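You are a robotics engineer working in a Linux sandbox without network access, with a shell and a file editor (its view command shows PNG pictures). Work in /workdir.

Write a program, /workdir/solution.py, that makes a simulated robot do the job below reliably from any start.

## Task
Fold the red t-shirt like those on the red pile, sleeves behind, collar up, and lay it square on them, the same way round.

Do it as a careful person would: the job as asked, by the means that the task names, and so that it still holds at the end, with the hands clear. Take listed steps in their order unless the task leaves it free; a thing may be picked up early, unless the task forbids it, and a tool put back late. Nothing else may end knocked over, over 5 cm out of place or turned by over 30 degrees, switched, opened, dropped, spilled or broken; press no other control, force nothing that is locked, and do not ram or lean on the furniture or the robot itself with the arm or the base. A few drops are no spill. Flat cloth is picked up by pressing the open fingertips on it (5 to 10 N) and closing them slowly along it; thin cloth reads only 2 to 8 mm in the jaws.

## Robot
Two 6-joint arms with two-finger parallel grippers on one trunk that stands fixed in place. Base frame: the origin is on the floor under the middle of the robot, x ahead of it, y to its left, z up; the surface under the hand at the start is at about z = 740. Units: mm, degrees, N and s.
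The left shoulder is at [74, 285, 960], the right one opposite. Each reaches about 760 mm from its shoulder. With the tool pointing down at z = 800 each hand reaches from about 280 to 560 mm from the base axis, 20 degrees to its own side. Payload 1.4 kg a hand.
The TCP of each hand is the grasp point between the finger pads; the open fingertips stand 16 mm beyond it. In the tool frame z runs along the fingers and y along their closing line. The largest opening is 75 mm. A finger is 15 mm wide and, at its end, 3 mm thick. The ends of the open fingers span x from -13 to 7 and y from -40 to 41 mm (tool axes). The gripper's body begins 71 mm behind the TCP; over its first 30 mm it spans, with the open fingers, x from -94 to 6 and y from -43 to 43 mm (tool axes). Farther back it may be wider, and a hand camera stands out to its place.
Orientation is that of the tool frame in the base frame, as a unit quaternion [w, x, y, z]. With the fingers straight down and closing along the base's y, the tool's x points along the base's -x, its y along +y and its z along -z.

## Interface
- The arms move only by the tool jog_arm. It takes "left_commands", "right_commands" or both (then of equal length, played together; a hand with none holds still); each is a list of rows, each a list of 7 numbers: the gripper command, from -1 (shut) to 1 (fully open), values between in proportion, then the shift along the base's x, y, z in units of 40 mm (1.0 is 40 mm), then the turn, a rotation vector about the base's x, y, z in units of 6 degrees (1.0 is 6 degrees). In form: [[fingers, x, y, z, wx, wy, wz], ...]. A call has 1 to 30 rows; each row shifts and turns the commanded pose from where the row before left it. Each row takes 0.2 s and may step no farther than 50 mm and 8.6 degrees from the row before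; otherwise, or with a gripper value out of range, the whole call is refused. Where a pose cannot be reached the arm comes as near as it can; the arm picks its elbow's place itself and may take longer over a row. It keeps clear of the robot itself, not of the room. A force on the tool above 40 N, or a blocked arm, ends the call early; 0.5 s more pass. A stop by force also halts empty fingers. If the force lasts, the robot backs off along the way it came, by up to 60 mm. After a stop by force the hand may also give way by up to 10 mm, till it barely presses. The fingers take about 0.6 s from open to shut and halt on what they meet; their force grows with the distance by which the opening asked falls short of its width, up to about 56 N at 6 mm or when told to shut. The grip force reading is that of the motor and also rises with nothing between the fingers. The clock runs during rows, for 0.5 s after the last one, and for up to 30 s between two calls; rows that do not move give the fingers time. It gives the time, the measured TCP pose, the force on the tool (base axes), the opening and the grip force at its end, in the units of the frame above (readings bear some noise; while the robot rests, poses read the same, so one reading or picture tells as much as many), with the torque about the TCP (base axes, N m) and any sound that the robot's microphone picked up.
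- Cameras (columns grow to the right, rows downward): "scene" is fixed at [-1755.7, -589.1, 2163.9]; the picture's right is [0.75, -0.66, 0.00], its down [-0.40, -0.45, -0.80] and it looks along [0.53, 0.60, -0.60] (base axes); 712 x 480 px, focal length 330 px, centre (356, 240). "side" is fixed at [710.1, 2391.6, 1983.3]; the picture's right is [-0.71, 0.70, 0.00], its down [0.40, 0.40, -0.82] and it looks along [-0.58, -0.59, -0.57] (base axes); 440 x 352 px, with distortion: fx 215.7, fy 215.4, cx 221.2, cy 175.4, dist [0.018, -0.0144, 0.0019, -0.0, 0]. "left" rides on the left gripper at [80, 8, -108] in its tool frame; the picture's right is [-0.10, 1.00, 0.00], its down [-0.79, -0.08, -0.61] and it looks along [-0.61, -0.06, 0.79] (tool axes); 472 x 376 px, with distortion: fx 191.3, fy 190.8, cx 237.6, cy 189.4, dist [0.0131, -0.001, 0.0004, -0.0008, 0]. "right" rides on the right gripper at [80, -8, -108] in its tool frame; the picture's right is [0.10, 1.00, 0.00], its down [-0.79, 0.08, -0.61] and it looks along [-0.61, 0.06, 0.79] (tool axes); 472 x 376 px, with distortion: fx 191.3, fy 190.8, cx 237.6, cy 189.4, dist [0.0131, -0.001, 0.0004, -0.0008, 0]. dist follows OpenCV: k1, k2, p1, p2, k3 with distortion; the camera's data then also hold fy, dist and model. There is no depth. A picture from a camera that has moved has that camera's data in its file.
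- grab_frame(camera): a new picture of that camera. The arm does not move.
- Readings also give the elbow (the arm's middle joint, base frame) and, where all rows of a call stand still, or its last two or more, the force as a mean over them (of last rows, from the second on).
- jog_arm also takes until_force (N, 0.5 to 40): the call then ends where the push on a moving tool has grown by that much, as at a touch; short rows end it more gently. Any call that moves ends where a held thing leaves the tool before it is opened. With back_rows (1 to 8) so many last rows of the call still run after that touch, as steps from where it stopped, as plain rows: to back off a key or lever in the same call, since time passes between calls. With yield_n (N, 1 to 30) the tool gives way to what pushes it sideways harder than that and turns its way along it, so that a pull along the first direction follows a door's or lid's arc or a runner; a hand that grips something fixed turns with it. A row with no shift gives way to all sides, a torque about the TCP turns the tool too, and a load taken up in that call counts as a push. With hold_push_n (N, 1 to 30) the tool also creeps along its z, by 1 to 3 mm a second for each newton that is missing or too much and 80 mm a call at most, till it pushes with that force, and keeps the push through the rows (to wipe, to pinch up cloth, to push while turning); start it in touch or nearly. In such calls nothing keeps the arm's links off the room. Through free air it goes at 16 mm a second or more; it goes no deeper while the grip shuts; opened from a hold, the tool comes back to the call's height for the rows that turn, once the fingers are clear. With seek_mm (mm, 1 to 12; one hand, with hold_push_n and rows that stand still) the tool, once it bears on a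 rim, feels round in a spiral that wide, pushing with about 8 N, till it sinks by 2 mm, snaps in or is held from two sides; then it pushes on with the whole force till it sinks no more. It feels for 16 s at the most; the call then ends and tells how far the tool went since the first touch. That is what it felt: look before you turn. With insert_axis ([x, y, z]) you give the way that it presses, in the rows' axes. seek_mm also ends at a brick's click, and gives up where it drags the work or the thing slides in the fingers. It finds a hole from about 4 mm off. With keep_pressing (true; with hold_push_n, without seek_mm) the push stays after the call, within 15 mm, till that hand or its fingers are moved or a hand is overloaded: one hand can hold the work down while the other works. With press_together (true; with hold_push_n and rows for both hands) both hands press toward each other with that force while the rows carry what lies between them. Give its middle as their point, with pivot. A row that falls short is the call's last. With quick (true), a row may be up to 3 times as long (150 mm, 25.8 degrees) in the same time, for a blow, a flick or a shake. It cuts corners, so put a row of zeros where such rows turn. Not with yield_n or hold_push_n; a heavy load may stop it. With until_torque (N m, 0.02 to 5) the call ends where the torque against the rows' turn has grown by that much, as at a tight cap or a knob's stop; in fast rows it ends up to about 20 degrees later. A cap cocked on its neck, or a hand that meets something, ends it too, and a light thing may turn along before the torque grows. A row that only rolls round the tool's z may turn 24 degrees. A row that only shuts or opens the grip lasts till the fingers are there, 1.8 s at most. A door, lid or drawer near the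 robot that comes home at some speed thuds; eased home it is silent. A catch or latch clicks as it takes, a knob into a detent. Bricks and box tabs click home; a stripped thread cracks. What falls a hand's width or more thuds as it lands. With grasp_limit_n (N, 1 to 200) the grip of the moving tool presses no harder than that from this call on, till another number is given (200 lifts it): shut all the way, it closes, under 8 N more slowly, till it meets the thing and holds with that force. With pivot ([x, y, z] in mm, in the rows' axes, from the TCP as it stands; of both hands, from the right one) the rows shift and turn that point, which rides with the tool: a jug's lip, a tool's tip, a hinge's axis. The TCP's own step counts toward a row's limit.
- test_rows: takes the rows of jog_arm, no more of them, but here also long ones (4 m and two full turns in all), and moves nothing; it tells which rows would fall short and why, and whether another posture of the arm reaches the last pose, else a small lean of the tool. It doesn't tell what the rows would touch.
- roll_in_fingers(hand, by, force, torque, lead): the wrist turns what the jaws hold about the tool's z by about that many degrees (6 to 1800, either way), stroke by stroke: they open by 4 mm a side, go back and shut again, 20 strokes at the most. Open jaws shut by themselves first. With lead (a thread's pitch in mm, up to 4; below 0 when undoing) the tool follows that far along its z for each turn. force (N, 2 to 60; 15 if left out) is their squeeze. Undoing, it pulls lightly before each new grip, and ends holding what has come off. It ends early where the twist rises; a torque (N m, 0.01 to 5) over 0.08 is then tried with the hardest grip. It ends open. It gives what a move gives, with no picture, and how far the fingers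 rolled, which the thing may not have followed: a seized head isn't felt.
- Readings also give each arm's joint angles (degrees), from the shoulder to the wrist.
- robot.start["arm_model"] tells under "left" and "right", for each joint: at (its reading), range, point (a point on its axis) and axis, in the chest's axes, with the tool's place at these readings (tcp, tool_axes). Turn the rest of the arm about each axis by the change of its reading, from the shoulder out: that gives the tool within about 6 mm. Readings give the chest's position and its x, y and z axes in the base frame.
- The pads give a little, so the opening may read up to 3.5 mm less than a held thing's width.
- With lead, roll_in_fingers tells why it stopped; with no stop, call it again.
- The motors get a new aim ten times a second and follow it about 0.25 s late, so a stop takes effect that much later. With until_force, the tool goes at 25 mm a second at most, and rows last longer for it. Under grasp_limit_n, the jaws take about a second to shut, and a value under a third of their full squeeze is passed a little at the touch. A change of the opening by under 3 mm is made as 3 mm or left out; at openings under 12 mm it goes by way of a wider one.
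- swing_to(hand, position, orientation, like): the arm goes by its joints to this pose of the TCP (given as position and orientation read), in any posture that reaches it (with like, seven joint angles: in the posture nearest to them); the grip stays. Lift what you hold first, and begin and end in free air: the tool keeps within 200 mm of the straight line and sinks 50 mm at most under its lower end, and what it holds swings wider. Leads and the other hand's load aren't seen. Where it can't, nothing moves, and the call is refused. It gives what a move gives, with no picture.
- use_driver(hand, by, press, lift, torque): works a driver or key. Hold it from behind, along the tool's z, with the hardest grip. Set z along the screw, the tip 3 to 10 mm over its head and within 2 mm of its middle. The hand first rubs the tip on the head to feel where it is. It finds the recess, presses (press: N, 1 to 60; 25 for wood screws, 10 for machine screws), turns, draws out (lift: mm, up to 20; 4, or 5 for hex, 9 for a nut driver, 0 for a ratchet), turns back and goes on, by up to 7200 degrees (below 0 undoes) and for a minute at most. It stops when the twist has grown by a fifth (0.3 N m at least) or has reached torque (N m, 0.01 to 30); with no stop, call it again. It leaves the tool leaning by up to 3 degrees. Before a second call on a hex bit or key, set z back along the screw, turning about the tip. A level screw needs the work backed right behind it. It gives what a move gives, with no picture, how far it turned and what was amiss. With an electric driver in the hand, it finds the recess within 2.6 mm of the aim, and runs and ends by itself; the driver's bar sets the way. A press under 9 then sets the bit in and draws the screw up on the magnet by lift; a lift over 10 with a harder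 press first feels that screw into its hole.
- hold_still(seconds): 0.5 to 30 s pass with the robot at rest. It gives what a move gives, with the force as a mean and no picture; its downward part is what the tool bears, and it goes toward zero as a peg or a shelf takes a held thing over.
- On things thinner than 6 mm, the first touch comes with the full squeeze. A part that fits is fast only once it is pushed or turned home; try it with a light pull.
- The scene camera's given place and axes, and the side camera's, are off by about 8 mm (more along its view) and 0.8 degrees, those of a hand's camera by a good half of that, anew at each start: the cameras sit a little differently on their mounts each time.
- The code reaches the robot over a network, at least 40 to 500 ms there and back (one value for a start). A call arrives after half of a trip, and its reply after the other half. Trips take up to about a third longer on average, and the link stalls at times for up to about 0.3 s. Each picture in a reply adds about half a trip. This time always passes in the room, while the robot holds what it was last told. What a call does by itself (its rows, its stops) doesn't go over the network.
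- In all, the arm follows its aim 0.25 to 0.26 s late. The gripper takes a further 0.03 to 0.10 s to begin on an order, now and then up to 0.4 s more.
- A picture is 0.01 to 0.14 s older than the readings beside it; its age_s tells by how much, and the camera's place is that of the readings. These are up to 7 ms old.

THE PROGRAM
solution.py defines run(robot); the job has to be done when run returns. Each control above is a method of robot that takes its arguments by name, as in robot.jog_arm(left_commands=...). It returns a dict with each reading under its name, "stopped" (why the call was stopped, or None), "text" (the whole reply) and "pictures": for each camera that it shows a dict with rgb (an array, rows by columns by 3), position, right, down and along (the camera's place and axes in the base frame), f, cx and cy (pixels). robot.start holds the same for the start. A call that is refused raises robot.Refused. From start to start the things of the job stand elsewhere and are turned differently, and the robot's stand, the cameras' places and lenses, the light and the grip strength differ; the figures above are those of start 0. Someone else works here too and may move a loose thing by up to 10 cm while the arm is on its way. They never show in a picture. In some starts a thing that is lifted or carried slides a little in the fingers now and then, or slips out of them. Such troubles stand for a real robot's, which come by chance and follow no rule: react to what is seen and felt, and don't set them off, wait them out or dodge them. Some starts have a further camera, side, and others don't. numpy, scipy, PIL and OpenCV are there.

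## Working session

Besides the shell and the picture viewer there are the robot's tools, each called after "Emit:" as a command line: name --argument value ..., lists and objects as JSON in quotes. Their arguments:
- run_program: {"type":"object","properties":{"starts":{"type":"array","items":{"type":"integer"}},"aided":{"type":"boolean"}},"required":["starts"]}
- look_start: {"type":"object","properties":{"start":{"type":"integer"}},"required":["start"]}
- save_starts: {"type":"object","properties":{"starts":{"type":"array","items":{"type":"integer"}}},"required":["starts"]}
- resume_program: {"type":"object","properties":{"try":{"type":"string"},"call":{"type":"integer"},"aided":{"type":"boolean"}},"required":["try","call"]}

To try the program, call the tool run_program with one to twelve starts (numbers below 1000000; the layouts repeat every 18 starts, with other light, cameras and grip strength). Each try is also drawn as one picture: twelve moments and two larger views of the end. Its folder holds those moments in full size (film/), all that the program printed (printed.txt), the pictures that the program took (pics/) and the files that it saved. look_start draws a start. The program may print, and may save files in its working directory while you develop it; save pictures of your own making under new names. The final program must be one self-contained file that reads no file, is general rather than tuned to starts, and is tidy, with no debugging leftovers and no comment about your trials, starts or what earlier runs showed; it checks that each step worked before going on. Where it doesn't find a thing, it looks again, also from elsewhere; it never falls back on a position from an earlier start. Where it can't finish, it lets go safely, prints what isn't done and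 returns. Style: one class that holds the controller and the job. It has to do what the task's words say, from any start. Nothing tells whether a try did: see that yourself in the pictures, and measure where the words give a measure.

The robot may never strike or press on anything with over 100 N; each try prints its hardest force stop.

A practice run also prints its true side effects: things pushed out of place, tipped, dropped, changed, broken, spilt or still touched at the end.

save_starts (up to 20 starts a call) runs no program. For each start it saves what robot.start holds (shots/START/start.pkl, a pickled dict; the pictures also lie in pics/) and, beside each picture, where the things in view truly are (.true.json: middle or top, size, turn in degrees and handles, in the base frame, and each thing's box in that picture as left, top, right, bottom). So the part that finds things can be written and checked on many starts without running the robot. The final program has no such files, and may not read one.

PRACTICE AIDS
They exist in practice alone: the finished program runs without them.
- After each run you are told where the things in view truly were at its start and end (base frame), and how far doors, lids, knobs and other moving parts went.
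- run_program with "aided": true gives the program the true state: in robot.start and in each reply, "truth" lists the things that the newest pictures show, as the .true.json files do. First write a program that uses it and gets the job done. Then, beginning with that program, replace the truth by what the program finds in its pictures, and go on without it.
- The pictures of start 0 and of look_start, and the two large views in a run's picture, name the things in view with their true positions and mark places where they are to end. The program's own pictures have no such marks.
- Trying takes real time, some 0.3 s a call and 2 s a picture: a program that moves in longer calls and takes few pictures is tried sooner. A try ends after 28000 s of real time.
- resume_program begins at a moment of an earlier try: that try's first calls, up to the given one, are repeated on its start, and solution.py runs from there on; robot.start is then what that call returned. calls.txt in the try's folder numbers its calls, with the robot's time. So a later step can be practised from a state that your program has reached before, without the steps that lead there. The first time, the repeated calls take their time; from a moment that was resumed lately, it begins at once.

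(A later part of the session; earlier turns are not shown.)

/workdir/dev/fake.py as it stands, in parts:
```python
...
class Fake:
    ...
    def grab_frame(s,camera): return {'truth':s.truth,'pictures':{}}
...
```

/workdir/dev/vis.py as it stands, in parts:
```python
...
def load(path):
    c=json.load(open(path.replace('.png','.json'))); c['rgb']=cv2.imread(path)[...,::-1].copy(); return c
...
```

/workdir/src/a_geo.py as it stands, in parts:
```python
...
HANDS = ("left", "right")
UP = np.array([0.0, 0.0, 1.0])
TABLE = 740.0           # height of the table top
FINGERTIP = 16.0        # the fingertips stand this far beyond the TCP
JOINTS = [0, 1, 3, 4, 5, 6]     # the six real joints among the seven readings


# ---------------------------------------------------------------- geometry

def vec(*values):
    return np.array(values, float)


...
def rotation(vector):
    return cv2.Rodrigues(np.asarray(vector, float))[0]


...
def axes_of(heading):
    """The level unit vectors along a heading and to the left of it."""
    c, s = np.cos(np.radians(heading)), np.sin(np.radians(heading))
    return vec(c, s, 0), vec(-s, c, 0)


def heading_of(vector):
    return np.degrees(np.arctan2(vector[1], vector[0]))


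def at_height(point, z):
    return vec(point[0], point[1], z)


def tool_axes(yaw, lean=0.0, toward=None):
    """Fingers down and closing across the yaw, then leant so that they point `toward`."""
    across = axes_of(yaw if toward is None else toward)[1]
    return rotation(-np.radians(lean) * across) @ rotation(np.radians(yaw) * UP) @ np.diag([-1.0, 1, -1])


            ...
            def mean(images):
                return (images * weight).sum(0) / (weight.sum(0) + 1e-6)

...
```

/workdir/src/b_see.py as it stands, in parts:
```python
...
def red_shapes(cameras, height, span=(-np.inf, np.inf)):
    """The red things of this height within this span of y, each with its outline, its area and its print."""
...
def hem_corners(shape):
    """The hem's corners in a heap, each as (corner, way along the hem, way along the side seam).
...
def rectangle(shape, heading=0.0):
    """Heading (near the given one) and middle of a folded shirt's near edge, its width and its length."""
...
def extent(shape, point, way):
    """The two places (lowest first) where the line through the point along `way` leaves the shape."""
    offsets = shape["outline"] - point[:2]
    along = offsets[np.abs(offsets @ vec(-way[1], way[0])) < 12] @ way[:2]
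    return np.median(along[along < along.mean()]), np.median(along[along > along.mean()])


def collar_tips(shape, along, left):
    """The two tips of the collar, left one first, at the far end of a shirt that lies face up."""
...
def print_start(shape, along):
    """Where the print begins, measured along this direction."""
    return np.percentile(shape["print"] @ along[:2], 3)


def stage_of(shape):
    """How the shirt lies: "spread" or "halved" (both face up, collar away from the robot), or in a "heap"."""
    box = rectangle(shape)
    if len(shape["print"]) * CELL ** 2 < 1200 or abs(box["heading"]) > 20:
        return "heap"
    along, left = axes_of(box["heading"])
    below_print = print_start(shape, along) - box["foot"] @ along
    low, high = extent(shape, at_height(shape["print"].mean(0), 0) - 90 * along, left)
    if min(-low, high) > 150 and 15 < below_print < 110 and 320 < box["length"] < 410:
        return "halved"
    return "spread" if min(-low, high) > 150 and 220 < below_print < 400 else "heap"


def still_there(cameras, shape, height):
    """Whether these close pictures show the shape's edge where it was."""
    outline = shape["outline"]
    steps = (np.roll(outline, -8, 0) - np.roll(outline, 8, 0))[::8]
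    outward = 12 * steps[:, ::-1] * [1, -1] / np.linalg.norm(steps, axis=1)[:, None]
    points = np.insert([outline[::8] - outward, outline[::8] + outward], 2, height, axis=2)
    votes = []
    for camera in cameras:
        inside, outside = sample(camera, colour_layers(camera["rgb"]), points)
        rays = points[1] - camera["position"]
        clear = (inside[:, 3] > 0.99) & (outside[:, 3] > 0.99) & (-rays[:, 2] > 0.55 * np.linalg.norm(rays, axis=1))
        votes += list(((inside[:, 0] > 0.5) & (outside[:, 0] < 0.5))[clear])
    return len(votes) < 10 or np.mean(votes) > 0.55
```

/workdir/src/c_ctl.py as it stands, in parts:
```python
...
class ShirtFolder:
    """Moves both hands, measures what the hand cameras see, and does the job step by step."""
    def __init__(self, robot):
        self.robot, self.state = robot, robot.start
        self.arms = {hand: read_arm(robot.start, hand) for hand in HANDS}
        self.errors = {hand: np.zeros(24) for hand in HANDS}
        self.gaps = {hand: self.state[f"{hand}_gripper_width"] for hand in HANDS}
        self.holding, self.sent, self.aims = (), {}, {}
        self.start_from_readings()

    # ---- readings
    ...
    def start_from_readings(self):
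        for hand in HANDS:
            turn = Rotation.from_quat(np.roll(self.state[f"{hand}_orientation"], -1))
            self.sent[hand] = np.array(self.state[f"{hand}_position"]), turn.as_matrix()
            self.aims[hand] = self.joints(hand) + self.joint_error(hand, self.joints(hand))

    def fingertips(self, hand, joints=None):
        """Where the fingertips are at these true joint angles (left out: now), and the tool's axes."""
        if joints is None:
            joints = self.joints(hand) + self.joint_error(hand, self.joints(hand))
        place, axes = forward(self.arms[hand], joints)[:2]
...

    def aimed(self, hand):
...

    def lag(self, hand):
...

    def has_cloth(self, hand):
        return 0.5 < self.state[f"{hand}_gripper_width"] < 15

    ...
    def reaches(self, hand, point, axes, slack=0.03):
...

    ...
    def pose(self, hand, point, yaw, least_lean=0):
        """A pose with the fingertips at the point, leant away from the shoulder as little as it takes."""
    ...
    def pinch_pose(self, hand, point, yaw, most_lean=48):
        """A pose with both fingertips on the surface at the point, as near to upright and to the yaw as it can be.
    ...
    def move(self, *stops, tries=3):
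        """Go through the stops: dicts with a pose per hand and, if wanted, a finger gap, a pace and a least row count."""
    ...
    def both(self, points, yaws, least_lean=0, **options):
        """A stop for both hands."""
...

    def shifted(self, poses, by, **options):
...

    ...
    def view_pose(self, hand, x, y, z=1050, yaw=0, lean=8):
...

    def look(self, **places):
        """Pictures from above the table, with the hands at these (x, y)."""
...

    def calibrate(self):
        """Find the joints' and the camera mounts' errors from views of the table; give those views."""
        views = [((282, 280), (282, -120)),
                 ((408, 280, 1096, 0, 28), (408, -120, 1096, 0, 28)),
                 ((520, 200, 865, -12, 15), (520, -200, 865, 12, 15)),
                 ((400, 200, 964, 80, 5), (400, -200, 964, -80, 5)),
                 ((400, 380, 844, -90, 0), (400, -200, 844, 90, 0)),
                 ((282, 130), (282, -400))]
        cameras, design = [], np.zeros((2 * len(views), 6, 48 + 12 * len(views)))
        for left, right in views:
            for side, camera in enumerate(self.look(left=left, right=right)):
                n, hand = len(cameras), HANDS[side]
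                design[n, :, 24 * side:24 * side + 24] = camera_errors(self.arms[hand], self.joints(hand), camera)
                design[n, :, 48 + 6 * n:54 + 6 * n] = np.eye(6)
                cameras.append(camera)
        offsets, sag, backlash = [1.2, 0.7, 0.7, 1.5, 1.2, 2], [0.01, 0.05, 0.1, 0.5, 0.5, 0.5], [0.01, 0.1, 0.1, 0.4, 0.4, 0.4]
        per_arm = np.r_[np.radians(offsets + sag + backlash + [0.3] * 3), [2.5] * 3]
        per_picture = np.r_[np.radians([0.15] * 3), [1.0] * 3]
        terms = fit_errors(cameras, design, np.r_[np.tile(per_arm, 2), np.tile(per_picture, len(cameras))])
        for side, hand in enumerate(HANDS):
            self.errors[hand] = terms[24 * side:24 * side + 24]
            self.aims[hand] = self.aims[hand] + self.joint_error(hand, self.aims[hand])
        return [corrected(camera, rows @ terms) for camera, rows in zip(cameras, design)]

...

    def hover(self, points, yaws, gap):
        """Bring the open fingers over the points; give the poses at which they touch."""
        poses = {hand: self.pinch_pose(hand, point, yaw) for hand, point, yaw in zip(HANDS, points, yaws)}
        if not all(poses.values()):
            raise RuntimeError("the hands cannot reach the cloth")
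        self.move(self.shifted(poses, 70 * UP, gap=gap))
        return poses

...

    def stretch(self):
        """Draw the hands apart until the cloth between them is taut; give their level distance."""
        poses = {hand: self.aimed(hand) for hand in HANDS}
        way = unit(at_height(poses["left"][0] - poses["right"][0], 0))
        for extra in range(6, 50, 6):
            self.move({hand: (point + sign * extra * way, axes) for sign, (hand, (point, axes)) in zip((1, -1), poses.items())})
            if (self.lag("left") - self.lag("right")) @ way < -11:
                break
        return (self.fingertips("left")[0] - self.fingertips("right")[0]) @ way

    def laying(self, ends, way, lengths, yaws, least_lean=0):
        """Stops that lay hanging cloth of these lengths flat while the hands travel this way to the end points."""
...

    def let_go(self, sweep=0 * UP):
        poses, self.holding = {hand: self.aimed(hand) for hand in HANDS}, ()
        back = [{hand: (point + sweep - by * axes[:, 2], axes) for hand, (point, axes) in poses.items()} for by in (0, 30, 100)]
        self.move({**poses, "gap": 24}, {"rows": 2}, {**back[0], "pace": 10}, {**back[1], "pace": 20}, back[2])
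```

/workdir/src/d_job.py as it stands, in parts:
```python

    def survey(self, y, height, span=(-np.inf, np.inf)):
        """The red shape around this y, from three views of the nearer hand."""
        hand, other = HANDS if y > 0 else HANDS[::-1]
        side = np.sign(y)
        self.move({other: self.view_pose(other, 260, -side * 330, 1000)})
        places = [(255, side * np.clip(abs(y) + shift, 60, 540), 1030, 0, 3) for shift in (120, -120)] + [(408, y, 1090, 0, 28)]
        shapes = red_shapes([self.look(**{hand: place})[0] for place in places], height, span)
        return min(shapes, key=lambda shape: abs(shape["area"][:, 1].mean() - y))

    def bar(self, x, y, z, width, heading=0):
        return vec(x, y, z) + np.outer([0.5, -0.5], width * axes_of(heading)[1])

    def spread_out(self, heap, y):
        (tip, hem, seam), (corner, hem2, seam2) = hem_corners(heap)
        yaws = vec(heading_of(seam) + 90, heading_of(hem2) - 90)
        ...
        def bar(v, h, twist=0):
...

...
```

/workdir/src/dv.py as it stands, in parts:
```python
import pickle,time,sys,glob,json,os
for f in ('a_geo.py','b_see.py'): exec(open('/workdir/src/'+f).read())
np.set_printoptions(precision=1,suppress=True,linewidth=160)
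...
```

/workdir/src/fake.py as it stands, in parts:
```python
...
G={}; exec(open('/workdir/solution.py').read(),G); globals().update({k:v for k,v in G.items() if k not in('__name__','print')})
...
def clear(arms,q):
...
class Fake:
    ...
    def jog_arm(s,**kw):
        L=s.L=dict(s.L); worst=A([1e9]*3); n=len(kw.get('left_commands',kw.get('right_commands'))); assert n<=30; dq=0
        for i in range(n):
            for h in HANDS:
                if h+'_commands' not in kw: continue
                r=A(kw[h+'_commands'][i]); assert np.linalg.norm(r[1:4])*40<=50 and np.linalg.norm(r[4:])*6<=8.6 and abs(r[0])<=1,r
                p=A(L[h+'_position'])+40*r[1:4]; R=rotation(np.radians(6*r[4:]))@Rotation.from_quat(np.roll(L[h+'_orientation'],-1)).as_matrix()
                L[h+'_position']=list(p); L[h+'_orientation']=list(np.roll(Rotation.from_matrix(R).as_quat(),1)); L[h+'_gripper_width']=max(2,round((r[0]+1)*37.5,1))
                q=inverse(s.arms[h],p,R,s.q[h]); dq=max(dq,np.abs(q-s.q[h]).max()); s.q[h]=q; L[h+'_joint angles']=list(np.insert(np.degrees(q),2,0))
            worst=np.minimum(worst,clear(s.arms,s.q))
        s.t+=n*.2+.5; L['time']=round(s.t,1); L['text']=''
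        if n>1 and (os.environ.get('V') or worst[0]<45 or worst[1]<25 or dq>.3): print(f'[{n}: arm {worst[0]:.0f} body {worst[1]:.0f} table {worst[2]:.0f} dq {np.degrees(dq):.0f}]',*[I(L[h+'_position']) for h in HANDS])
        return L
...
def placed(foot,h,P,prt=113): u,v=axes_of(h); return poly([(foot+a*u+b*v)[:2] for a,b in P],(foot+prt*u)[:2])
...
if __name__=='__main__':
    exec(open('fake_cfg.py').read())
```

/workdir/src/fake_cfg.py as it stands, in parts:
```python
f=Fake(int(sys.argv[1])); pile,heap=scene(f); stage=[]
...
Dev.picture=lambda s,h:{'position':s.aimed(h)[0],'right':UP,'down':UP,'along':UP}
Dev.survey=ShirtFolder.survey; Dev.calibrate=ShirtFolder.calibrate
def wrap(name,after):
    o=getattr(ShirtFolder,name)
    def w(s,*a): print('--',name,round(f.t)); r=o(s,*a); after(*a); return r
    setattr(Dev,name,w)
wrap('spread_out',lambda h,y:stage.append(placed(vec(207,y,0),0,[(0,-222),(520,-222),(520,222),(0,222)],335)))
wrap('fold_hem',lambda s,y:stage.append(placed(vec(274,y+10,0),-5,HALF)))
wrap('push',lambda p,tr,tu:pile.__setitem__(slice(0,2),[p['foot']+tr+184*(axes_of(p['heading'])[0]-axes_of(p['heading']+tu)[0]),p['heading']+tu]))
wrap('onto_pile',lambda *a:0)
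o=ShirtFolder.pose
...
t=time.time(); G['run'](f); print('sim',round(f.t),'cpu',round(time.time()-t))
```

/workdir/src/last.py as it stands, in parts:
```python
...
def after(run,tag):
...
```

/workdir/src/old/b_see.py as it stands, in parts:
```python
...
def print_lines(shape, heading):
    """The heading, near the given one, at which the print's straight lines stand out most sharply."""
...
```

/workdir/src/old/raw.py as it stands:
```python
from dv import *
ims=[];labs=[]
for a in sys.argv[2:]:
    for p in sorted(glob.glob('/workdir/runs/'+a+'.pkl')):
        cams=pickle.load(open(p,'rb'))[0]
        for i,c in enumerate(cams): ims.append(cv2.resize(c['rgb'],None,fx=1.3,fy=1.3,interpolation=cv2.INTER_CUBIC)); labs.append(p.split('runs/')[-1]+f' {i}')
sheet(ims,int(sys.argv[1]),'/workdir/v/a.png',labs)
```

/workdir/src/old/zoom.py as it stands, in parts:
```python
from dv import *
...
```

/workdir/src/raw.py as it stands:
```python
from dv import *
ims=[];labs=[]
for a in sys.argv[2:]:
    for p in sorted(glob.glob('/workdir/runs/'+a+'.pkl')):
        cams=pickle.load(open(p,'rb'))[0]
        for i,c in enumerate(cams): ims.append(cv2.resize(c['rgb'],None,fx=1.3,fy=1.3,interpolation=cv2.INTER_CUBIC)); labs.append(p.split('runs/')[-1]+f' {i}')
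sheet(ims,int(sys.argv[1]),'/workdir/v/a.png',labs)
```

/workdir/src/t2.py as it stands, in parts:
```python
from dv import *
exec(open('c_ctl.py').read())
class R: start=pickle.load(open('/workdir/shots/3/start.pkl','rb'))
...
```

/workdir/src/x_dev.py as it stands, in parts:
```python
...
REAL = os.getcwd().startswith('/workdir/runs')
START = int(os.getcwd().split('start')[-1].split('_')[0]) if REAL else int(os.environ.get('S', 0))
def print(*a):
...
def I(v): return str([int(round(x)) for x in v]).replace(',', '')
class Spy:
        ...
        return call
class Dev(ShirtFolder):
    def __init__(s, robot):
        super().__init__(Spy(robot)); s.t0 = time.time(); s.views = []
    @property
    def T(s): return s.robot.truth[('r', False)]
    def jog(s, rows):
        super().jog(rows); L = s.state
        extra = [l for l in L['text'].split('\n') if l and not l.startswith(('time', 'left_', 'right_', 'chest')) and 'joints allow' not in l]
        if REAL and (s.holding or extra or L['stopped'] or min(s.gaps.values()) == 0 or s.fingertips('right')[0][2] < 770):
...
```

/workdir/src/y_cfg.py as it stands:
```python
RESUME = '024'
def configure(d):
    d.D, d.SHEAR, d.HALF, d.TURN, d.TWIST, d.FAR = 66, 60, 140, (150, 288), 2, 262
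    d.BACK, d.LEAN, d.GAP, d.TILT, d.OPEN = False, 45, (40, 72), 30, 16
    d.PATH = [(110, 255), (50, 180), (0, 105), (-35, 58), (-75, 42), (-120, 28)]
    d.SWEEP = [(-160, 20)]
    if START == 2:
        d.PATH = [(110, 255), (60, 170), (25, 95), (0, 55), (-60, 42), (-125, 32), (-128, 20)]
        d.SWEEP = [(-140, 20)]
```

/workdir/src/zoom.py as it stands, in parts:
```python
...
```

View /workdir/v/a.png

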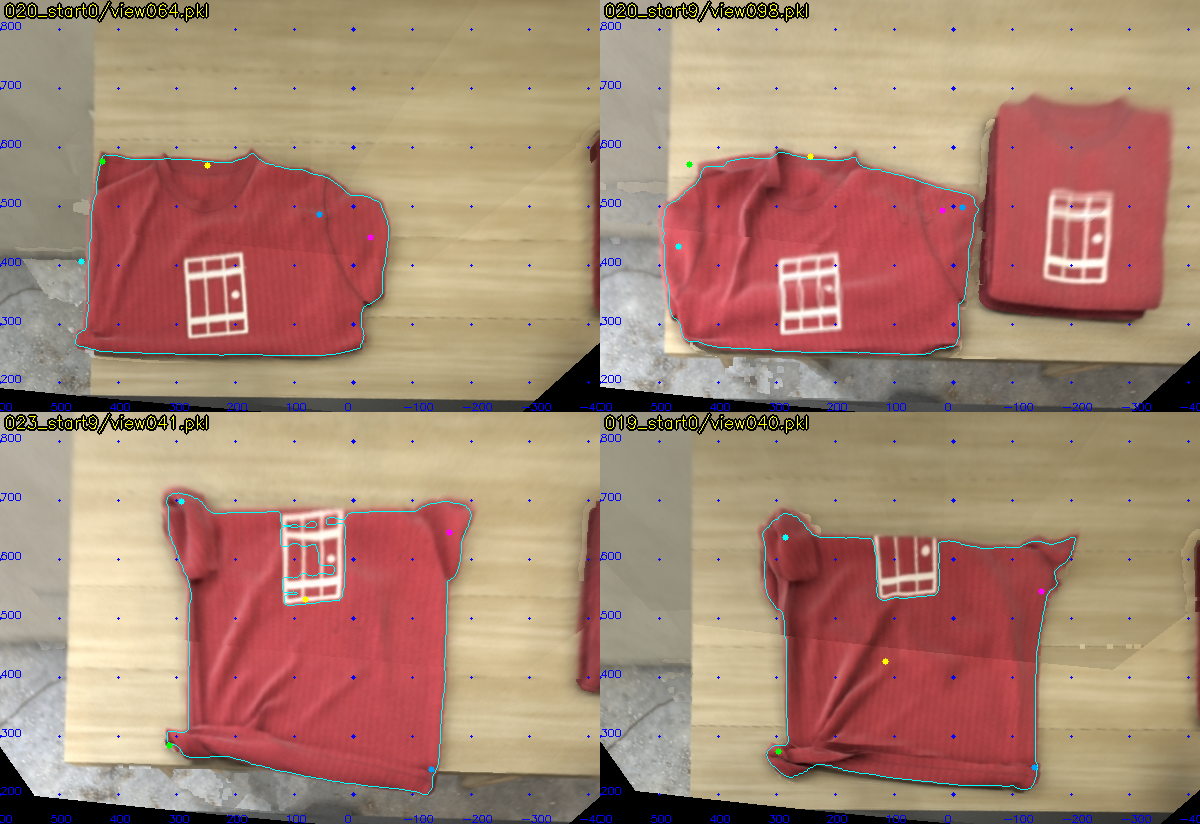

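```bash
cd /workdir/src; sed -i 's/outward = 12 \*/outward = 14 */; s/np.mean(votes) > 0.55/np.mean(votes) > 0.5/; s/mean(0), 0) - 90 \* along, left)/mean(0), 0) - 55 * along, left)/' b_see.py
python3 - <<'E'
s=open('c_ctl.py').read()
a=s.index('    def hover(self'); b=s.index('    def stretch(self')
s=s[:a]+'''    def hover(self, poses, gap, *expected):
        """Bring the open fingers over these poses, and see that each (shape, height) still lies where it was."""
        if not all(poses.values()):
            raise RuntimeError("the hands cannot reach the cloth")
        self.move(self.shifted(poses, 70 * UP, gap=gap))
        cameras = [self.picture(hand) for hand in poses if expected]
        if not all(still_there(cameras, *thing) for thing in expected):
            raise RuntimeError("the cloth has been moved")

    def pinch(self, poses, least=0.5):
        """Press the open fingertips on the cloth and close them slowly; give the points that they hold.

        Fingers that catch nothing, or less than the least thickness, spread the cloth again and press harder.
        """
        gaps, trying = [self.gaps[hand] for hand in HANDS], poses
        for depth in (15, 21, 27):
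            rows = int(max(gaps[HANDS.index(hand)] for hand in trying) / 6.5)
            if depth == 15:
                self.move(self.shifted(poses, 12 * UP, pace=35), self.shifted(poses, -12 * UP, rows=2))
            else:
                self.move(self.shifted(trying, -12 * UP, gap=gaps, rows=rows), {"rows": 2})
            self.move(self.shifted(trying, (2 - depth) * UP), self.shifted(trying, -depth * UP, gap=0, rows=rows), {"rows": 2})
            trying = {hand: pose for hand, pose in poses.items() if not self.has_cloth(hand, least)}
            if not trying:
                break
        if not all(self.has_cloth(hand) for hand in poses):
            raise RuntimeError("the fingers did not get hold of the cloth")
        self.holding += tuple(poses)
        return np.array([self.fingertips(hand)[0] for hand in poses])

'''+s[b:]
s=s.replace('''    def has_cloth(self, hand):
        return 0.5 <''','''    def has_cloth(self, hand, least=0.5):
        return least <''')
a=s.index('    def let_go(self')
s=s[:a]+'''    def let_go(self, sweep=0 * UP, gap=24):
        """Open the fingers, slide them off the cloth by the sweep and draw them back."""
        poses, self.holding = {hand: self.aimed(hand) for hand in HANDS}, ()
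        back = [{hand: (point + sweep + by * (UP - axes[:, 2]) / 2, axes) for hand, (point, axes) in poses.items()} for by in (0, 30, 110)]
        self.move({**poses, "gap": gap}, {"rows": 2}, {**back[0], "pace": 10}, {**back[1], "pace": 20}, back[2])

    def put_down(self):
        """After a mishap: lay what a hand still holds on the table, open the fingers and lift them clear."""
        self.start_from_readings()
        self.holding = ()
        for hand in HANDS:
            point = self.aimed(hand)[0]
            if self.has_cloth(hand) and self.gaps[hand] == 0 and point[2] > TABLE + 100:
                side = 1 if hand == "left" else -1
                ends = np.array([vec(400, 330, TABLE + 20), vec(400, -20, TABLE + 20)])
                self.move(self.both(ends + [0, 0, 560], (0, 0)), self.both(ends + [120, -40 * side, 300], (0, 0), pace=30),
                          self.both(ends, (0, 0), pace=30))
        self.let_go()
'''
s=s.replace('''        self.holding, self.sent, self.aims = (), {}, {}
''','''        self.holding, self.sent, self.aims = (), {}, {}
        self.home = self.pile = None        # where the pile belongs, and where it was last seen
''')
a=s.index('    def calibrate(self')
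s=s[:a]+'''    def survey(self, y, height, span=(-np.inf, np.inf)):
        """The red shape nearest to this y, from views of the nearer hand; if it sees none, from other places too."""
        hand, other = HANDS if y > 0 else HANDS[::-1]
        side, cameras = np.sign(y), []
        self.move({other: self.view_pose(other, 260, -side * 330, 1000)})
        for spread, reach in ((120, 408), (260, 470)):
            places = [(255, side * np.clip(abs(y) + shift, 60, 540), 1030, 0, 3) for shift in (spread, -spread)]
            cameras += [self.look(**{hand: place})[0] for place in places + [(reach, y, 1090, 0, 28)]]
            shapes = red_shapes(cameras, height, span)
            if shapes:
                return min(shapes, key=lambda shape: abs(shape["area"][:, 1].mean() - y))
        raise RuntimeError("no red cloth is to be seen where it should lie")

'''+s[a:]
open('c_ctl.py','w').write(s)

open('d_job.py','w').write('''
    # ---- spreading the shirt and folding its hem under

    def spread_out(self, heap, y):
        """Hang the shirt up by its hem's corners and lay it face up around this y, the hem toward the robot."""
        found = hem_corners(heap)
        if not found:
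            raise RuntimeError("the corners of the hem are not to be seen")
        (tip, hem, seam), (corner, other_hem, other_seam) = found
        yaws = vec(heading_of(seam) + 90, heading_of(other_hem) - 90)
        poses = {"left": self.pinch_pose("left", at_height(tip + 10 * hem + 25 * seam, TABLE), yaws[0])}
        for inward, most_lean in ((11, 36), (25, 39), (35, 42), (45, 45), (52, 48)):
            poses["right"] = self.pinch_pose("right", at_height(corner + 22 * other_hem + inward * other_seam, TABLE), yaws[1], most_lean)
            if poses["right"]:
                break
        self.hover(poses, 38, (heap, TABLE + 4))
        held = self.pinch(poses)
        shear = 71 - inward         # the left hand holds this much farther down the shirt than the right one
        drop = np.array([-shear * UP, 0 * UP])
        self.move(self.both(held + [[0, -20, 150], [-40, -40, 150]], yaws + [20, 0]), self.both(bar(vec(430, y, 1050), 350), (60, 10)),
                  self.both(bar(vec(400, y, 1440), 390) + drop, (80, 0), 90))
        width = self.stretch()
        self.move(*[self.both(bar(vec(x, y, z), width) + drop, (80, 0), 100, pace=30)
                    for x, z in ((520, 1430), (620, 1405), (670, 1350), (700, 1230 + shear))], {"rows": 2})
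        ends = bar(vec(285, y, TABLE + 15), width) - [[0, 0, 0], [shear, 0, 0]]
        self.move(*self.laying(ends, vec(-1, 0, 0), (430, 430 + shear), (80, 0))[1:])
        self.let_go()

    def fold_hem(self, shirt):
        """Lift the shirt by its seams below the print and draw it down onto the table, so that the hem trails under."""
        along, left = axes_of(self.TWIST)
        middle = at_height(shirt["print"].mean(0), TABLE)
        middle += (print_start(shirt, along) - self.D - middle @ along) * along
        low, high = extent(shirt, middle, left)
        poses = {hand: self.pinch_pose(hand, middle + offset * left, 90) for hand, offset in zip(HANDS, (high - 16, low + 16))}
        self.hover(poses, 40, (shirt, TABLE + 5))
        held = self.pinch(poses)
        width = max(np.linalg.norm(held[0] - held[1]), 395)
        self.move(self.both(held + 160 * UP, (90, 90)), self.both(bar(vec(540, SHIRT_Y - 40, 1150), width), (80, 90)))
        ends = bar(vec(280, SHIRT_Y, TABLE + 12), self.stretch(), WORK_HEADING)
        path = [(390, 385), (385, 350), (355, 303), (262, 270), (190, 212), (110, 128), (50, 58), (18, 20), (0, 0)]
        stops = [self.both(ends + ahead * axes_of(WORK_HEADING)[0] + height * UP, (80, 90), pace=30 if ahead > 20 else 18)
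                 for ahead, height in path]
        self.move(stops[0], {"rows": 4}, *stops[1:])
        self.let_go()

    # ---- sliding the pile

    def find_pile(self, y, top):
        """Measure the pile near this y. Its left side may touch the shirt, so a known width counts from its right side."""
        shape = self.survey(y, top, (-np.inf, y + 200))
        self.pile = {**rectangle(shape), "shape": shape, "top": top}
        if self.home and top == PILE_TOP:
            self.pile["foot"] += (self.home["width"] - self.pile["width"]) / 2 * axes_of(self.pile["heading"])[1]

    def pushing_poses(self, contacts, side):
        """Poses with the fingertips leading, low against the pile's side at these (point, heading), and the fingers' gap."""
        options = [(ahead, lead) for ahead in range(0, 49, 4) for lead in ([5, 2, -1, -4] if side > 0 else [5, 12, 20])]
        for ahead, lead in sorted(options, key=lambda option: option[0] + (4 if side > 0 else 1.5) * abs(option[1] - 5)):
            gap, poses = np.clip(8 / np.sin(np.radians(ahead + 0.1)), 14, 64), []
            for point, heading in contacts:
                along, left = axes_of(heading)
                axes = rotation(np.radians(side * lead) * along) @ rotation(-np.radians(ahead) * left) @ tool_axes(heading - 90 * side)
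                lowest = min((axes @ [x, y * (gap / 2 + 3), 0])[2] for x in (-13, 7) for y in (-1, 1))
                poses.append((at_height(point - 7 * axes[:, 0], TABLE - lowest), axes))
            if all(self.reaches("right", *pose, 0.03 if side > 0 else 0.2) for pose in (poses[1], poses[-2])):
                return poses, gap
        return None

    def push(self, travel, turn, clearance):
        """Slide the pile's middle by the travel (mostly sideways) and turn it; False if the fingers come down on it."""
        along, left = axes_of(self.pile["heading"] + turn / 2)
        side = np.sign(travel @ left)

        def contact(share, distance):
            heading = self.pile["heading"] + share * turn
            forward_axis, left_axis = axes_of(heading)
            return middle_of(self.pile) + share * travel + offset * forward_axis - side * distance * left_axis, heading

        for _ in range(8):
            offset = np.clip((125 ** 2 * np.radians(turn) * side - 140 * travel @ along) / abs(travel @ left), -100, 100)
            found = self.pushing_poses([contact(0, clearance), contact(0, 150), *[contact(share, 132) for share in (0.25, 0.5, 0.75, 1)],
                                        contact(1, 165)], side)
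            if found:
                break
            travel = travel + 0.12 * abs(travel @ left) * along
        else:
            raise RuntimeError("the right hand cannot reach the side of the pile")
        stops, gap = [{"right": pose, "pace": 20} for pose in found[0]], found[1]
        first, last = ({"right": pose} for pose in (found[0][0], found[0][-1]))
        self.move(self.shifted(first, 120 * UP, gap=gap), self.shifted(first, 50 * UP), stops[0], {"rows": 1})
        if self.lag("right")[2] > 11:
            self.move(self.shifted(first, 120 * UP))
            return False
        self.move(*stops[1:-1], {"rows": 2}, stops[-1], self.shifted(last, 120 * UP))
        return True

    def move_pile(self, goal):
        """Push the pile, stroke by stroke and with a look after each, to the goal (a foot and a heading)."""
        clearance = 190
        for _ in range(8):
            along, left = axes_of(self.pile["heading"])
            travel = middle_of(goal) - middle_of(self.pile)
            sideways = abs(travel @ left)
            if sideways < 20:
                return
            share = 1 / np.ceil(sideways / 170)
            travel = share * (travel @ left * left + np.clip(1.3 * travel @ along, -0.5 * sideways, 0.5 * sideways) * along)
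            turn = np.clip(share * (goal["heading"] - self.pile["heading"]), -sideways / 8, sideways / 8)
            if not self.push(travel, turn, clearance):
                clearance, travel = clearance + 25, 0 * UP
            self.find_pile(self.pile["foot"][1] + travel[1], self.pile["top"])
        raise RuntimeError("the pile does not go where it is pushed")

    # ---- folding the sides under, onto the pile

    def pinch_side(self, shirt):
        """Take the halved shirt where its right side is to fold; give how far from its near edge the left hand holds."""
        box = rectangle(shirt)
        along, left = axes_of(box["heading"])
        chest, tips = at_height(shirt["print"].mean(0), TABLE), collar_tips(shirt, along, left)
        heading = box["heading"] if tips is None else heading_of(tips.mean(0) - chest[:2])
        axis, across = axes_of(heading)
        near, far = (chest - (self.INNER + gap / 2) * across + (distance - (chest - box["foot"]) @ along) * axis
                     for distance, gap in zip((self.NEAR, self.FAR), self.GAP))
        poses = {"right": self.pinch_pose("right", far, heading)}
        self.move({"left": self.view_pose("left", 280, 330, 950)})
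        self.hover(poses, self.GAP[1], (shirt, TABLE + 10))
        held = self.pinch(poses, 4)[0]
        self.move({"right": (held + 12 * UP, tool_axes(heading + 25, 36, 60)), "pace": 10})
        poses = {"left": self.pinch_pose("left", near, heading + 5)}
        self.hover(poses, self.GAP[0])
        return (self.pinch(poses)[0] - box["foot"]) @ along

    def fold_onto_pile(self, inset):
        """Let the hanging shirt down on the pile, first leftward, then back to the right: each side trails under."""
        heading, foot = self.pile["heading"], at_height(self.pile["foot"], PILE_TOP + 6)
        along, left = axes_of(heading)
        held = np.array([self.fingertips(hand)[0] for hand in HANDS])
        span = np.linalg.norm(held[1] - held[0])

        def line(aside, height, twist=0):
            middle = foot + (inset + span / 2) * along + aside * left + height * UP
            return bar(middle, span, heading - twist + 90)

        def low(aside, height):
            share = np.clip((self.TURN[0] - aside) / 200, 0, 1)
            ends = line(aside, height) + np.outer([0, share * self.LOOP], left)
            axes = rotation(np.radians(share * self.TILT) * along) @ tool_axes(heading, 20 - 8 * share)
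            return {"left": self.pose("left", ends[0], heading + 5, 45), "right": (ends[1], axes), "pace": 25 if height > 80 else 15}

        yaws = (heading + 5, heading)
        self.move(self.both(held + [0, 20, 150], (heading + 5, heading + 25), (0, 35)), self.both(line(310, 400, 10), (heading + 5, heading + 15)),
                  self.both(line(170, 545, 16), yaws))
        span = self.stretch()
        self.move(self.both(line(-40, 545, 18), yaws, pace=30), {"rows": 5}, self.both(line(-30, 495, 16), yaws, pace=25),
                  self.both(line(18, 418, 10), yaws, pace=25), self.both(line(78, 347, 4), yaws, (45, 0), pace=25), low(*self.TURN), {"rows": 3})
        self.mark('reverse')
        self.move(*[low(*place) for place in self.PATH])
        self.let_go(-self.SWEEP * left, 16)

    # ---- the job

    def fold_and_stack(self, shirt, pile):
        """Take the shirt stage by stage onto the pile. Each look tells whether the step before it worked."""
        y = max(90, pile["foot"][1] + 447 + 340 * max(0, np.sin(np.radians(pile["heading"]))))
        for mishaps_left in (3, 2, 1, 0):
            try:
                shirt = shirt or self.survey(y, TABLE + 5)
                if stage_of(shirt) == "heap":
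                    self.spread_out(shirt, y)
                    shirt = self.survey(y, TABLE + 5)
                if stage_of(shirt) == "spread":
                    self.fold_hem(shirt)
                    shirt = self.survey(SHIRT_Y, TABLE + 10)
                if stage_of(shirt) != "halved":
                    raise RuntimeError("the shirt does not lie flat and face up")
                self.find_pile((self.pile or pile)["foot"][1], PILE_TOP)
                self.home = self.home or self.pile
                self.move_pile(WORK_PLACE)
                shirt = self.survey(SHIRT_Y, TABLE + 10, (self.pile["foot"][1] + 150, np.inf))
                return self.fold_onto_pile(self.pinch_side(shirt))
            except (RuntimeError, self.robot.Refused):
                self.put_down()
                shirt = None
                if not mishaps_left:
                    raise

    def work(self):
        cameras = self.calibrate()
        shirt = max(red_shapes(cameras, TABLE + 4), key=lambda shape: shape["area"][:, 1].mean())
        pile = rectangle(min(red_shapes(cameras, PILE_TOP), key=lambda shape: shape["area"][:, 1].mean()))
        self.fold_and_stack(shirt, pile)
        self.finish()

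    def finish(self):
        self.find_pile(self.pile["foot"][1], PILE_TOP + 16)
        if self.BACK: self.move_pile(self.home)
''')
s=open('a_geo.py').read()
s=s.replace('''FINGERTIP = 16''','''PILE_TOP = TABLE + 36
FINGERTIP = 16''').replace('''among the seven readings
''','''among the seven readings

# Where both hands can work: the halved shirt lies on the left, and the pile is slid up beside it.
SHIRT_Y = 240.0
WORK_HEADING = -5.0
WORK_PLACE = {"foot": np.array([290.0, -180.0, 0.0]), "heading": WORK_HEADING}
''').replace('''def tool_axes(''','''def bar(middle, length, heading=0.0):
    """The ends, left one first, of a level line that lies across the heading."""
    return middle + np.outer([0.5, -0.5], length * axes_of(heading)[1])


def middle_of(pile):
    return pile["foot"] + 184 * axes_of(pile["heading"])[0]


def tool_axes(''')
open('a_geo.py','w').write(s)

open('x_dev.py','w').write(open('old/x_dev.py').read().split('class Dev(')[0]+open('print_lines.txt').read()+'''
def rel(T):
    p=T.get(('f',True)); t=T.get(('r',False))
    if not p or not t: return ''
    al,le=axes_of(p['yaw']+90); f=lambda q:I([(np.array(q)-p['centre'])@al,(np.array(q)-p['centre'])@le])
    return 'REL corners '+' '.join(f(c) for c in t['corners'])+' neck '+f(t['neck'])+' own '+' '.join(f(c) for c in t['own_corners'])
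class Dev(ShirtFolder):
    def __init__(s, robot):
        super().__init__(Spy(robot)); s.t0 = time.time(); s.views = []
    @property
    def T(s): return s.robot.truth.get(('r', False))
    def jog(s, rows):
        super().jog(rows); L = s.state
        extra = [l[:90] for l in L['text'].split('\\n') if l and not l.startswith(('time', 'left_', 'right_', 'chest')) and 'joints allow' not in l]
        if REAL and (s.holding or extra or L['stopped'] or min(s.gaps.values()) == 0 or s.fingertips('right')[0][2] < 775):
            print(f"#{s.robot.n} {time.time() - s.t0:.0f}s t{L['time']}", *[f"{h[0]}{I(s.fingertips(h)[0])} e{I(s.lag(h))} w{L[h + '_gripper_width']}" for h in rows[0]], *extra)
    def mark(s, tag):
        print('==', tag, s.robot.n)
        if REAL and s.T:
            s.robot.grab_frame(camera='scene')
            if tag in ('reverse', 'down'):
                s.views = []; [s.picture(h) for h in HANDS]; pickle.dump((s.views, 786, None, dict(s.robot.truth)), open(f'mark{s.robot.n:03d}.pkl', 'wb'))
            print('   truth', I(s.T['neck']), *[I(c) for c in s.T['own_corners']])
    def stretch(s):
        out = super().stretch(); s.mark('hang'); return out
    def let_go(s, *a):
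        if a: s.mark('down')
        super().let_go(*a)
    def put_down(s):
        print('!! MISHAP', traceback.format_exc()); super().put_down()
    def survey(s, y, height, *a):
        s.views = []; out = super().survey(y, height, *a)
        if not REAL: return out
        pickle.dump((s.views, height, out, dict(s.robot.truth)), open(f'view{s.robot.n:03d}.pkl', 'wb'))
        print(f'   view{s.robot.n:03d}', stage_of(out), rectangle(out), *[(I(t['neck']) + ' '.join(I(c) for c in t['own_corners']) + f" open {t['lies_open']} top {t['top_z']}") if 'neck' in t else (I(t['centre']), t['yaw'] + 90) for t in s.robot.truth.values()])
        if height > 780: print('  ', rel(s.robot.truth))
        return out
    def picture(s, hand):
        c = super().picture(hand); s.views.append(c); return c
    def calibrate(s):
        c = super().calibrate(); pickle.dump((c, 744, None, dict(s.robot.truth)), open('view000.pkl', 'wb'))
        print('   cal', *[np.r_[np.degrees(e[:6]), e[21:]] for e in s.errors.values()]); return c
    def hover(s, poses, *a):
        s.views = []
        try: super().hover(poses, *a)
        finally:
            if REAL and s.views: pickle.dump((s.views, 744, poses, dict(s.robot.truth)), open(f'hover{s.robot.n:03d}.pkl', 'wb'))
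    def pinch(s, poses, *a):
        print('   pinch at', *[I(p) + I([heading_of(-R[:, 0]), np.degrees(np.arccos(-R[2, 2]))]) for p, R in poses.values()])
        return super().pinch(poses, *a)
    def push(s, travel, turn, clearance):
        print('   push', middle_of(s.pile), travel, turn, clearance); return super().push(travel, turn, clearance)
    def spread_out(s, *a): super().spread_out(*a); s.save('spread')
    def fold_hem(s, *a): super().fold_hem(*a); s.save('T1')
    def pinch_side(s, shirt):
        s.save('pushed', shirt=shirt); box = rectangle(shirt); tips = collar_tips(shirt, *axes_of(box['heading']))
        print('   collar', tips, 'axis', None if tips is None else heading_of(tips.mean(0) - shirt['print'].mean(0)), 'weft', print_lines(shirt, 90) - 90, 'warp', print_lines(shirt, 0))
        return super().pinch_side(shirt)
    def fold_onto_pile(s, inset): super().fold_onto_pile(inset); s.save('laid')
    def save(s, tag, **kw):
        print('== saved', tag, s.robot.n)
        if REAL: pickle.dump(dict(kw, errors=s.errors, arms=s.arms, n=s.robot.n, home=s.home, pile=s.pile), open(f'state_{tag}.pkl', 'wb'))
RUN = int(os.getcwd().split('runs/')[-1][:3]) if REAL else int(os.environ.get('R', 0))
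def run(robot):
    st = pickle.load(open(f'/workdir/runs/{RESUME}_start{START}/state_pushed.pkl', 'rb')) if RESUME and REAL else None
    if st and 'arm_model' not in robot.start:
        robot.start['arm_model'] = pickle.load(open(f'/workdir/shots/{START % 18}/start.pkl', 'rb'))['arm_model']
    d = Dev(robot); configure(d)
    try:
        if st:
            d.errors, d.arms, d.robot.n = st['errors'], st['arms'], st['n']; d.start_from_readings(); d.gaps = {h: 8 for h in HANDS}
            d.robot.grab_frame(camera='scene'); d.home, d.pile = st['home'], st['pile']
            d.fold_onto_pile(d.pinch_side(st.get('shirt') or st['shape'])); d.finish()
        else: d.work()
    except Exception: print(traceback.format_exc())
''')
open('y_cfg.py','w').write('''RESUME = '024'
def configure(d):
    d.D, d.TWIST, d.INNER, d.NEAR, d.FAR, d.GAP = 76, 2.3, 104, 16, 240, (40, 72)
    d.BACK, d.TILT, d.LOOP, d.SWEEP, d.TURN = False, 55, 10, 14, (143, 280)
    d.PATH = [(105, 248), (58, 166), (25, 95), (0, 55), (-60, 42), (-120, 32), (-123, 22)]
''')
s=open('fake_cfg.py').read()
s=s.replace("Dev.survey=ShirtFolder.survey; Dev.calibrate=ShirtFolder.calibrate","Dev.calibrate=ShirtFolder.calibrate; G['still_there']=lambda *a:True\nG['stage_of']=lambda s:['heap','spread','halved'][len(stage)]")
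s=s.replace("r=o(s,*a); after(*a)","r=o(s,*a); after(s,*a)").replace("lambda h,y:stage","lambda s,h,y:stage").replace("lambda s,y:stage.append(placed(vec(274,y+10,0)","lambda s,sh:stage.append(placed(vec(274,250,0)")
s=s.replace("wrap('push',lambda p,tr,tu:pile.__setitem__(slice(0,2),[p['foot']+tr+184*(axes_of(p['heading'])[0]-axes_of(p['heading']+tu)[0]),p['heading']+tu]))",
"wrap('push',lambda s,tr,tu,c:pile.__setitem__(slice(0,2),[middle_of(s.pile)+tr-184*axes_of(s.pile['heading']+tu)[0],s.pile['heading']+tu]))")
s=s.replace("wrap('onto_pile',lambda *a:0)","wrap('pinch_side',lambda *a:0); wrap('fold_onto_pile',lambda *a:0)")
open('fake_cfg.py','w').write(s)
E
sed -i "s/max(2,round((r\[0\]+1)\*37.5,1))/max(5,round((r[0]+1)*37.5,1))/" fake.py; sh ../mk; python3 fake.py 2
```

```text
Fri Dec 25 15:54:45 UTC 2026
-- spread_out 16
[12: arm 226 body 190 table 121 dq 23] [492 330 826] [533 2 827]
   pinch at [492 330 740][0 0] [537 3 742][15 18]
[2: arm 268 body 7 table 66 dq 4] [285 293 771] [225 -113 771]
[8: arm 268 body 7 table 66 dq 11] [285 293 881] [225 -113 881]
-- fold_hem 47
   pinch at [401 296 740][90 0] [418 -118 740][90 0]
-- push 81
-- push 97
-- push 112
-- pinch_side 133
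[12: arm 194 body 156 table 122 dq 24] [278 330 966] [490 87 827]
   pinch at [497 86 743][-5 27]
   pinch at [275 128 740][0 0]
-- fold_onto_pile 149
== reverse 66
== down 67
[8: arm 509 body 166 table 190 dq 20] [258 330 1016] [254 -300 1046]
sim 177 cpu 21
```

Emit:
resume_program --try "024_start2" --call 98 --aided true

```text
start 2: the program ran to its end; ended at 252 s after 31 calls; force stops 0; side effects: shirt pile was pushed out of place; picture: runs/027_start2/film.png
truly, at the start (base frame, mm): red t-shirt middle [413.0, -25.0, 756.0], its own corners (two of the hem, then the upper outer ends) [[507.0, 354.0, 743.0], [558.0, -12.0, 742.0], [526.0, -137.0, 741.0], [441.0, -188.0, 741.0]], the middle of its top edge [225.0, -177.0, 746.0], 33% lying open
truly, at the end (base frame, mm): red t-shirt middle [448.0, -201.0, 793.0], its own corners (two of the hem, then the upper outer ends) [[567.0, -196.0, 781.0], [564.0, -321.0, 801.0], [529.0, -181.0, 793.0], [476.0, -233.0, 780.0]], the middle of its top edge [622.0, -196.0, 781.0], 29% lying open; folded red t-shirt middle [483.0, -203.0, 769.0], turned -95.0 degrees; folded red t-shirt middle [484.0, -210.0, 749.0], turned -96.0 degrees
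```

```bash
cd /workdir/src; cat ../runs/027_start2/log.txt | cut -c1-250; python3 zoom.py 3 '027*/view*'; python3 - <<'E'
import cv2,numpy as np,subprocess
a=cv2.imread('/workdir/v/a.png')
subprocess.run("python3 raw.py 3 '027*/mark*'",shell=True)
b=cv2.imread('/workdir/v/a.png'); b=cv2.resize(b,(a.shape[1],int(b.shape[0]*a.shape[1]/b.shape[1])))
cv2.imwrite('/workdir/v/a.png',np.vstack([a,b]))
E
```

```text
== saved pushed 99
   collar [[623.7 263.5]
 [607.1 117.9]] axis -6.0 weft -5.0 warp -6.5
   pinch at [493 59 743][-6 21]
#103 13s t193.4 r[494 59 748] e[0 -1 17] w71.6
#104 88s t202.8 r[500 63 747] e[6 4 20] w7.6
#105 107s t204.7 r[497 60 756] e[-2 -2 -3] w7.3
#106 124s t206.5 l[276 108 810] e[4 3 -1] w40.5
   pinch at [273 105 740][-1 0]
#107 138s t208.0 l[276 105 743] e[3 0 15] w40.5
#108 168s t210.8 l[275 102 743] e[3 -3 18] w2.2
#109 220s t215.9 l[321 18 1321] e[2 2 -6] w1.9 r[530 -60 1318] e[-3 0 -8] w7.3
#110 229s t216.7 l[319 20 1317] e[5 1 -9] w1.9 r[531 -62 1325] e[-7 1 -3] w7.3
#111 237s t217.8 l[315 22 1318] e[7 1 -9] w1.9 r[535 -60 1324] e[-9 4 -3] w7.3
== hang 111
   truth [603 -105 1221] [589 -72 964] [560 -70 1341] [549 -76 1170] [508 4 871]
#113 308s t226.2 l[310 -42 1060] e[-1 -1 -2] w1.9 r[543 -56 1064] e[-6 -1 -1] w7.3
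#114 315s t227.2 l[311 -42 1060] e[-1 -1 -3] w1.9 r[543 -56 1064] e[-6 -1 -1] w7.3
== reverse 114
   truth [630 -83 943] [566 -200 781] [578 -64 1066] [549 -84 909] [477 -232 787]
#118 395s t234.1 l[296 -305 806] e[3 2 2] w1.9 r[527 -316 804] e[-1 -3 -1] w7.3
== down 118
   truth [623 -190 781] [567 -197 781] [565 -315 798] [529 -179 794] [476 -233 780]
== saved laid 122
   view129 heap {'heading': -5.3, 'foot': array([ 288.8, -180.7,    0. ]), 'width': 280.3, 'length': 332.9} [622 -196 781][567 -196 781] [564 -321 801] [529 -181 793] [476 -233 780] open 0.29 top 827.0 ('[483 -203 769]', -5.0) ('[484 -210 749]', -6.0
   REL corners [-180 -126] [133 -140] [124 141] [-215 121] neck [138 19] own [83 14] [91 -110] [44 26] [-4 -30]
```

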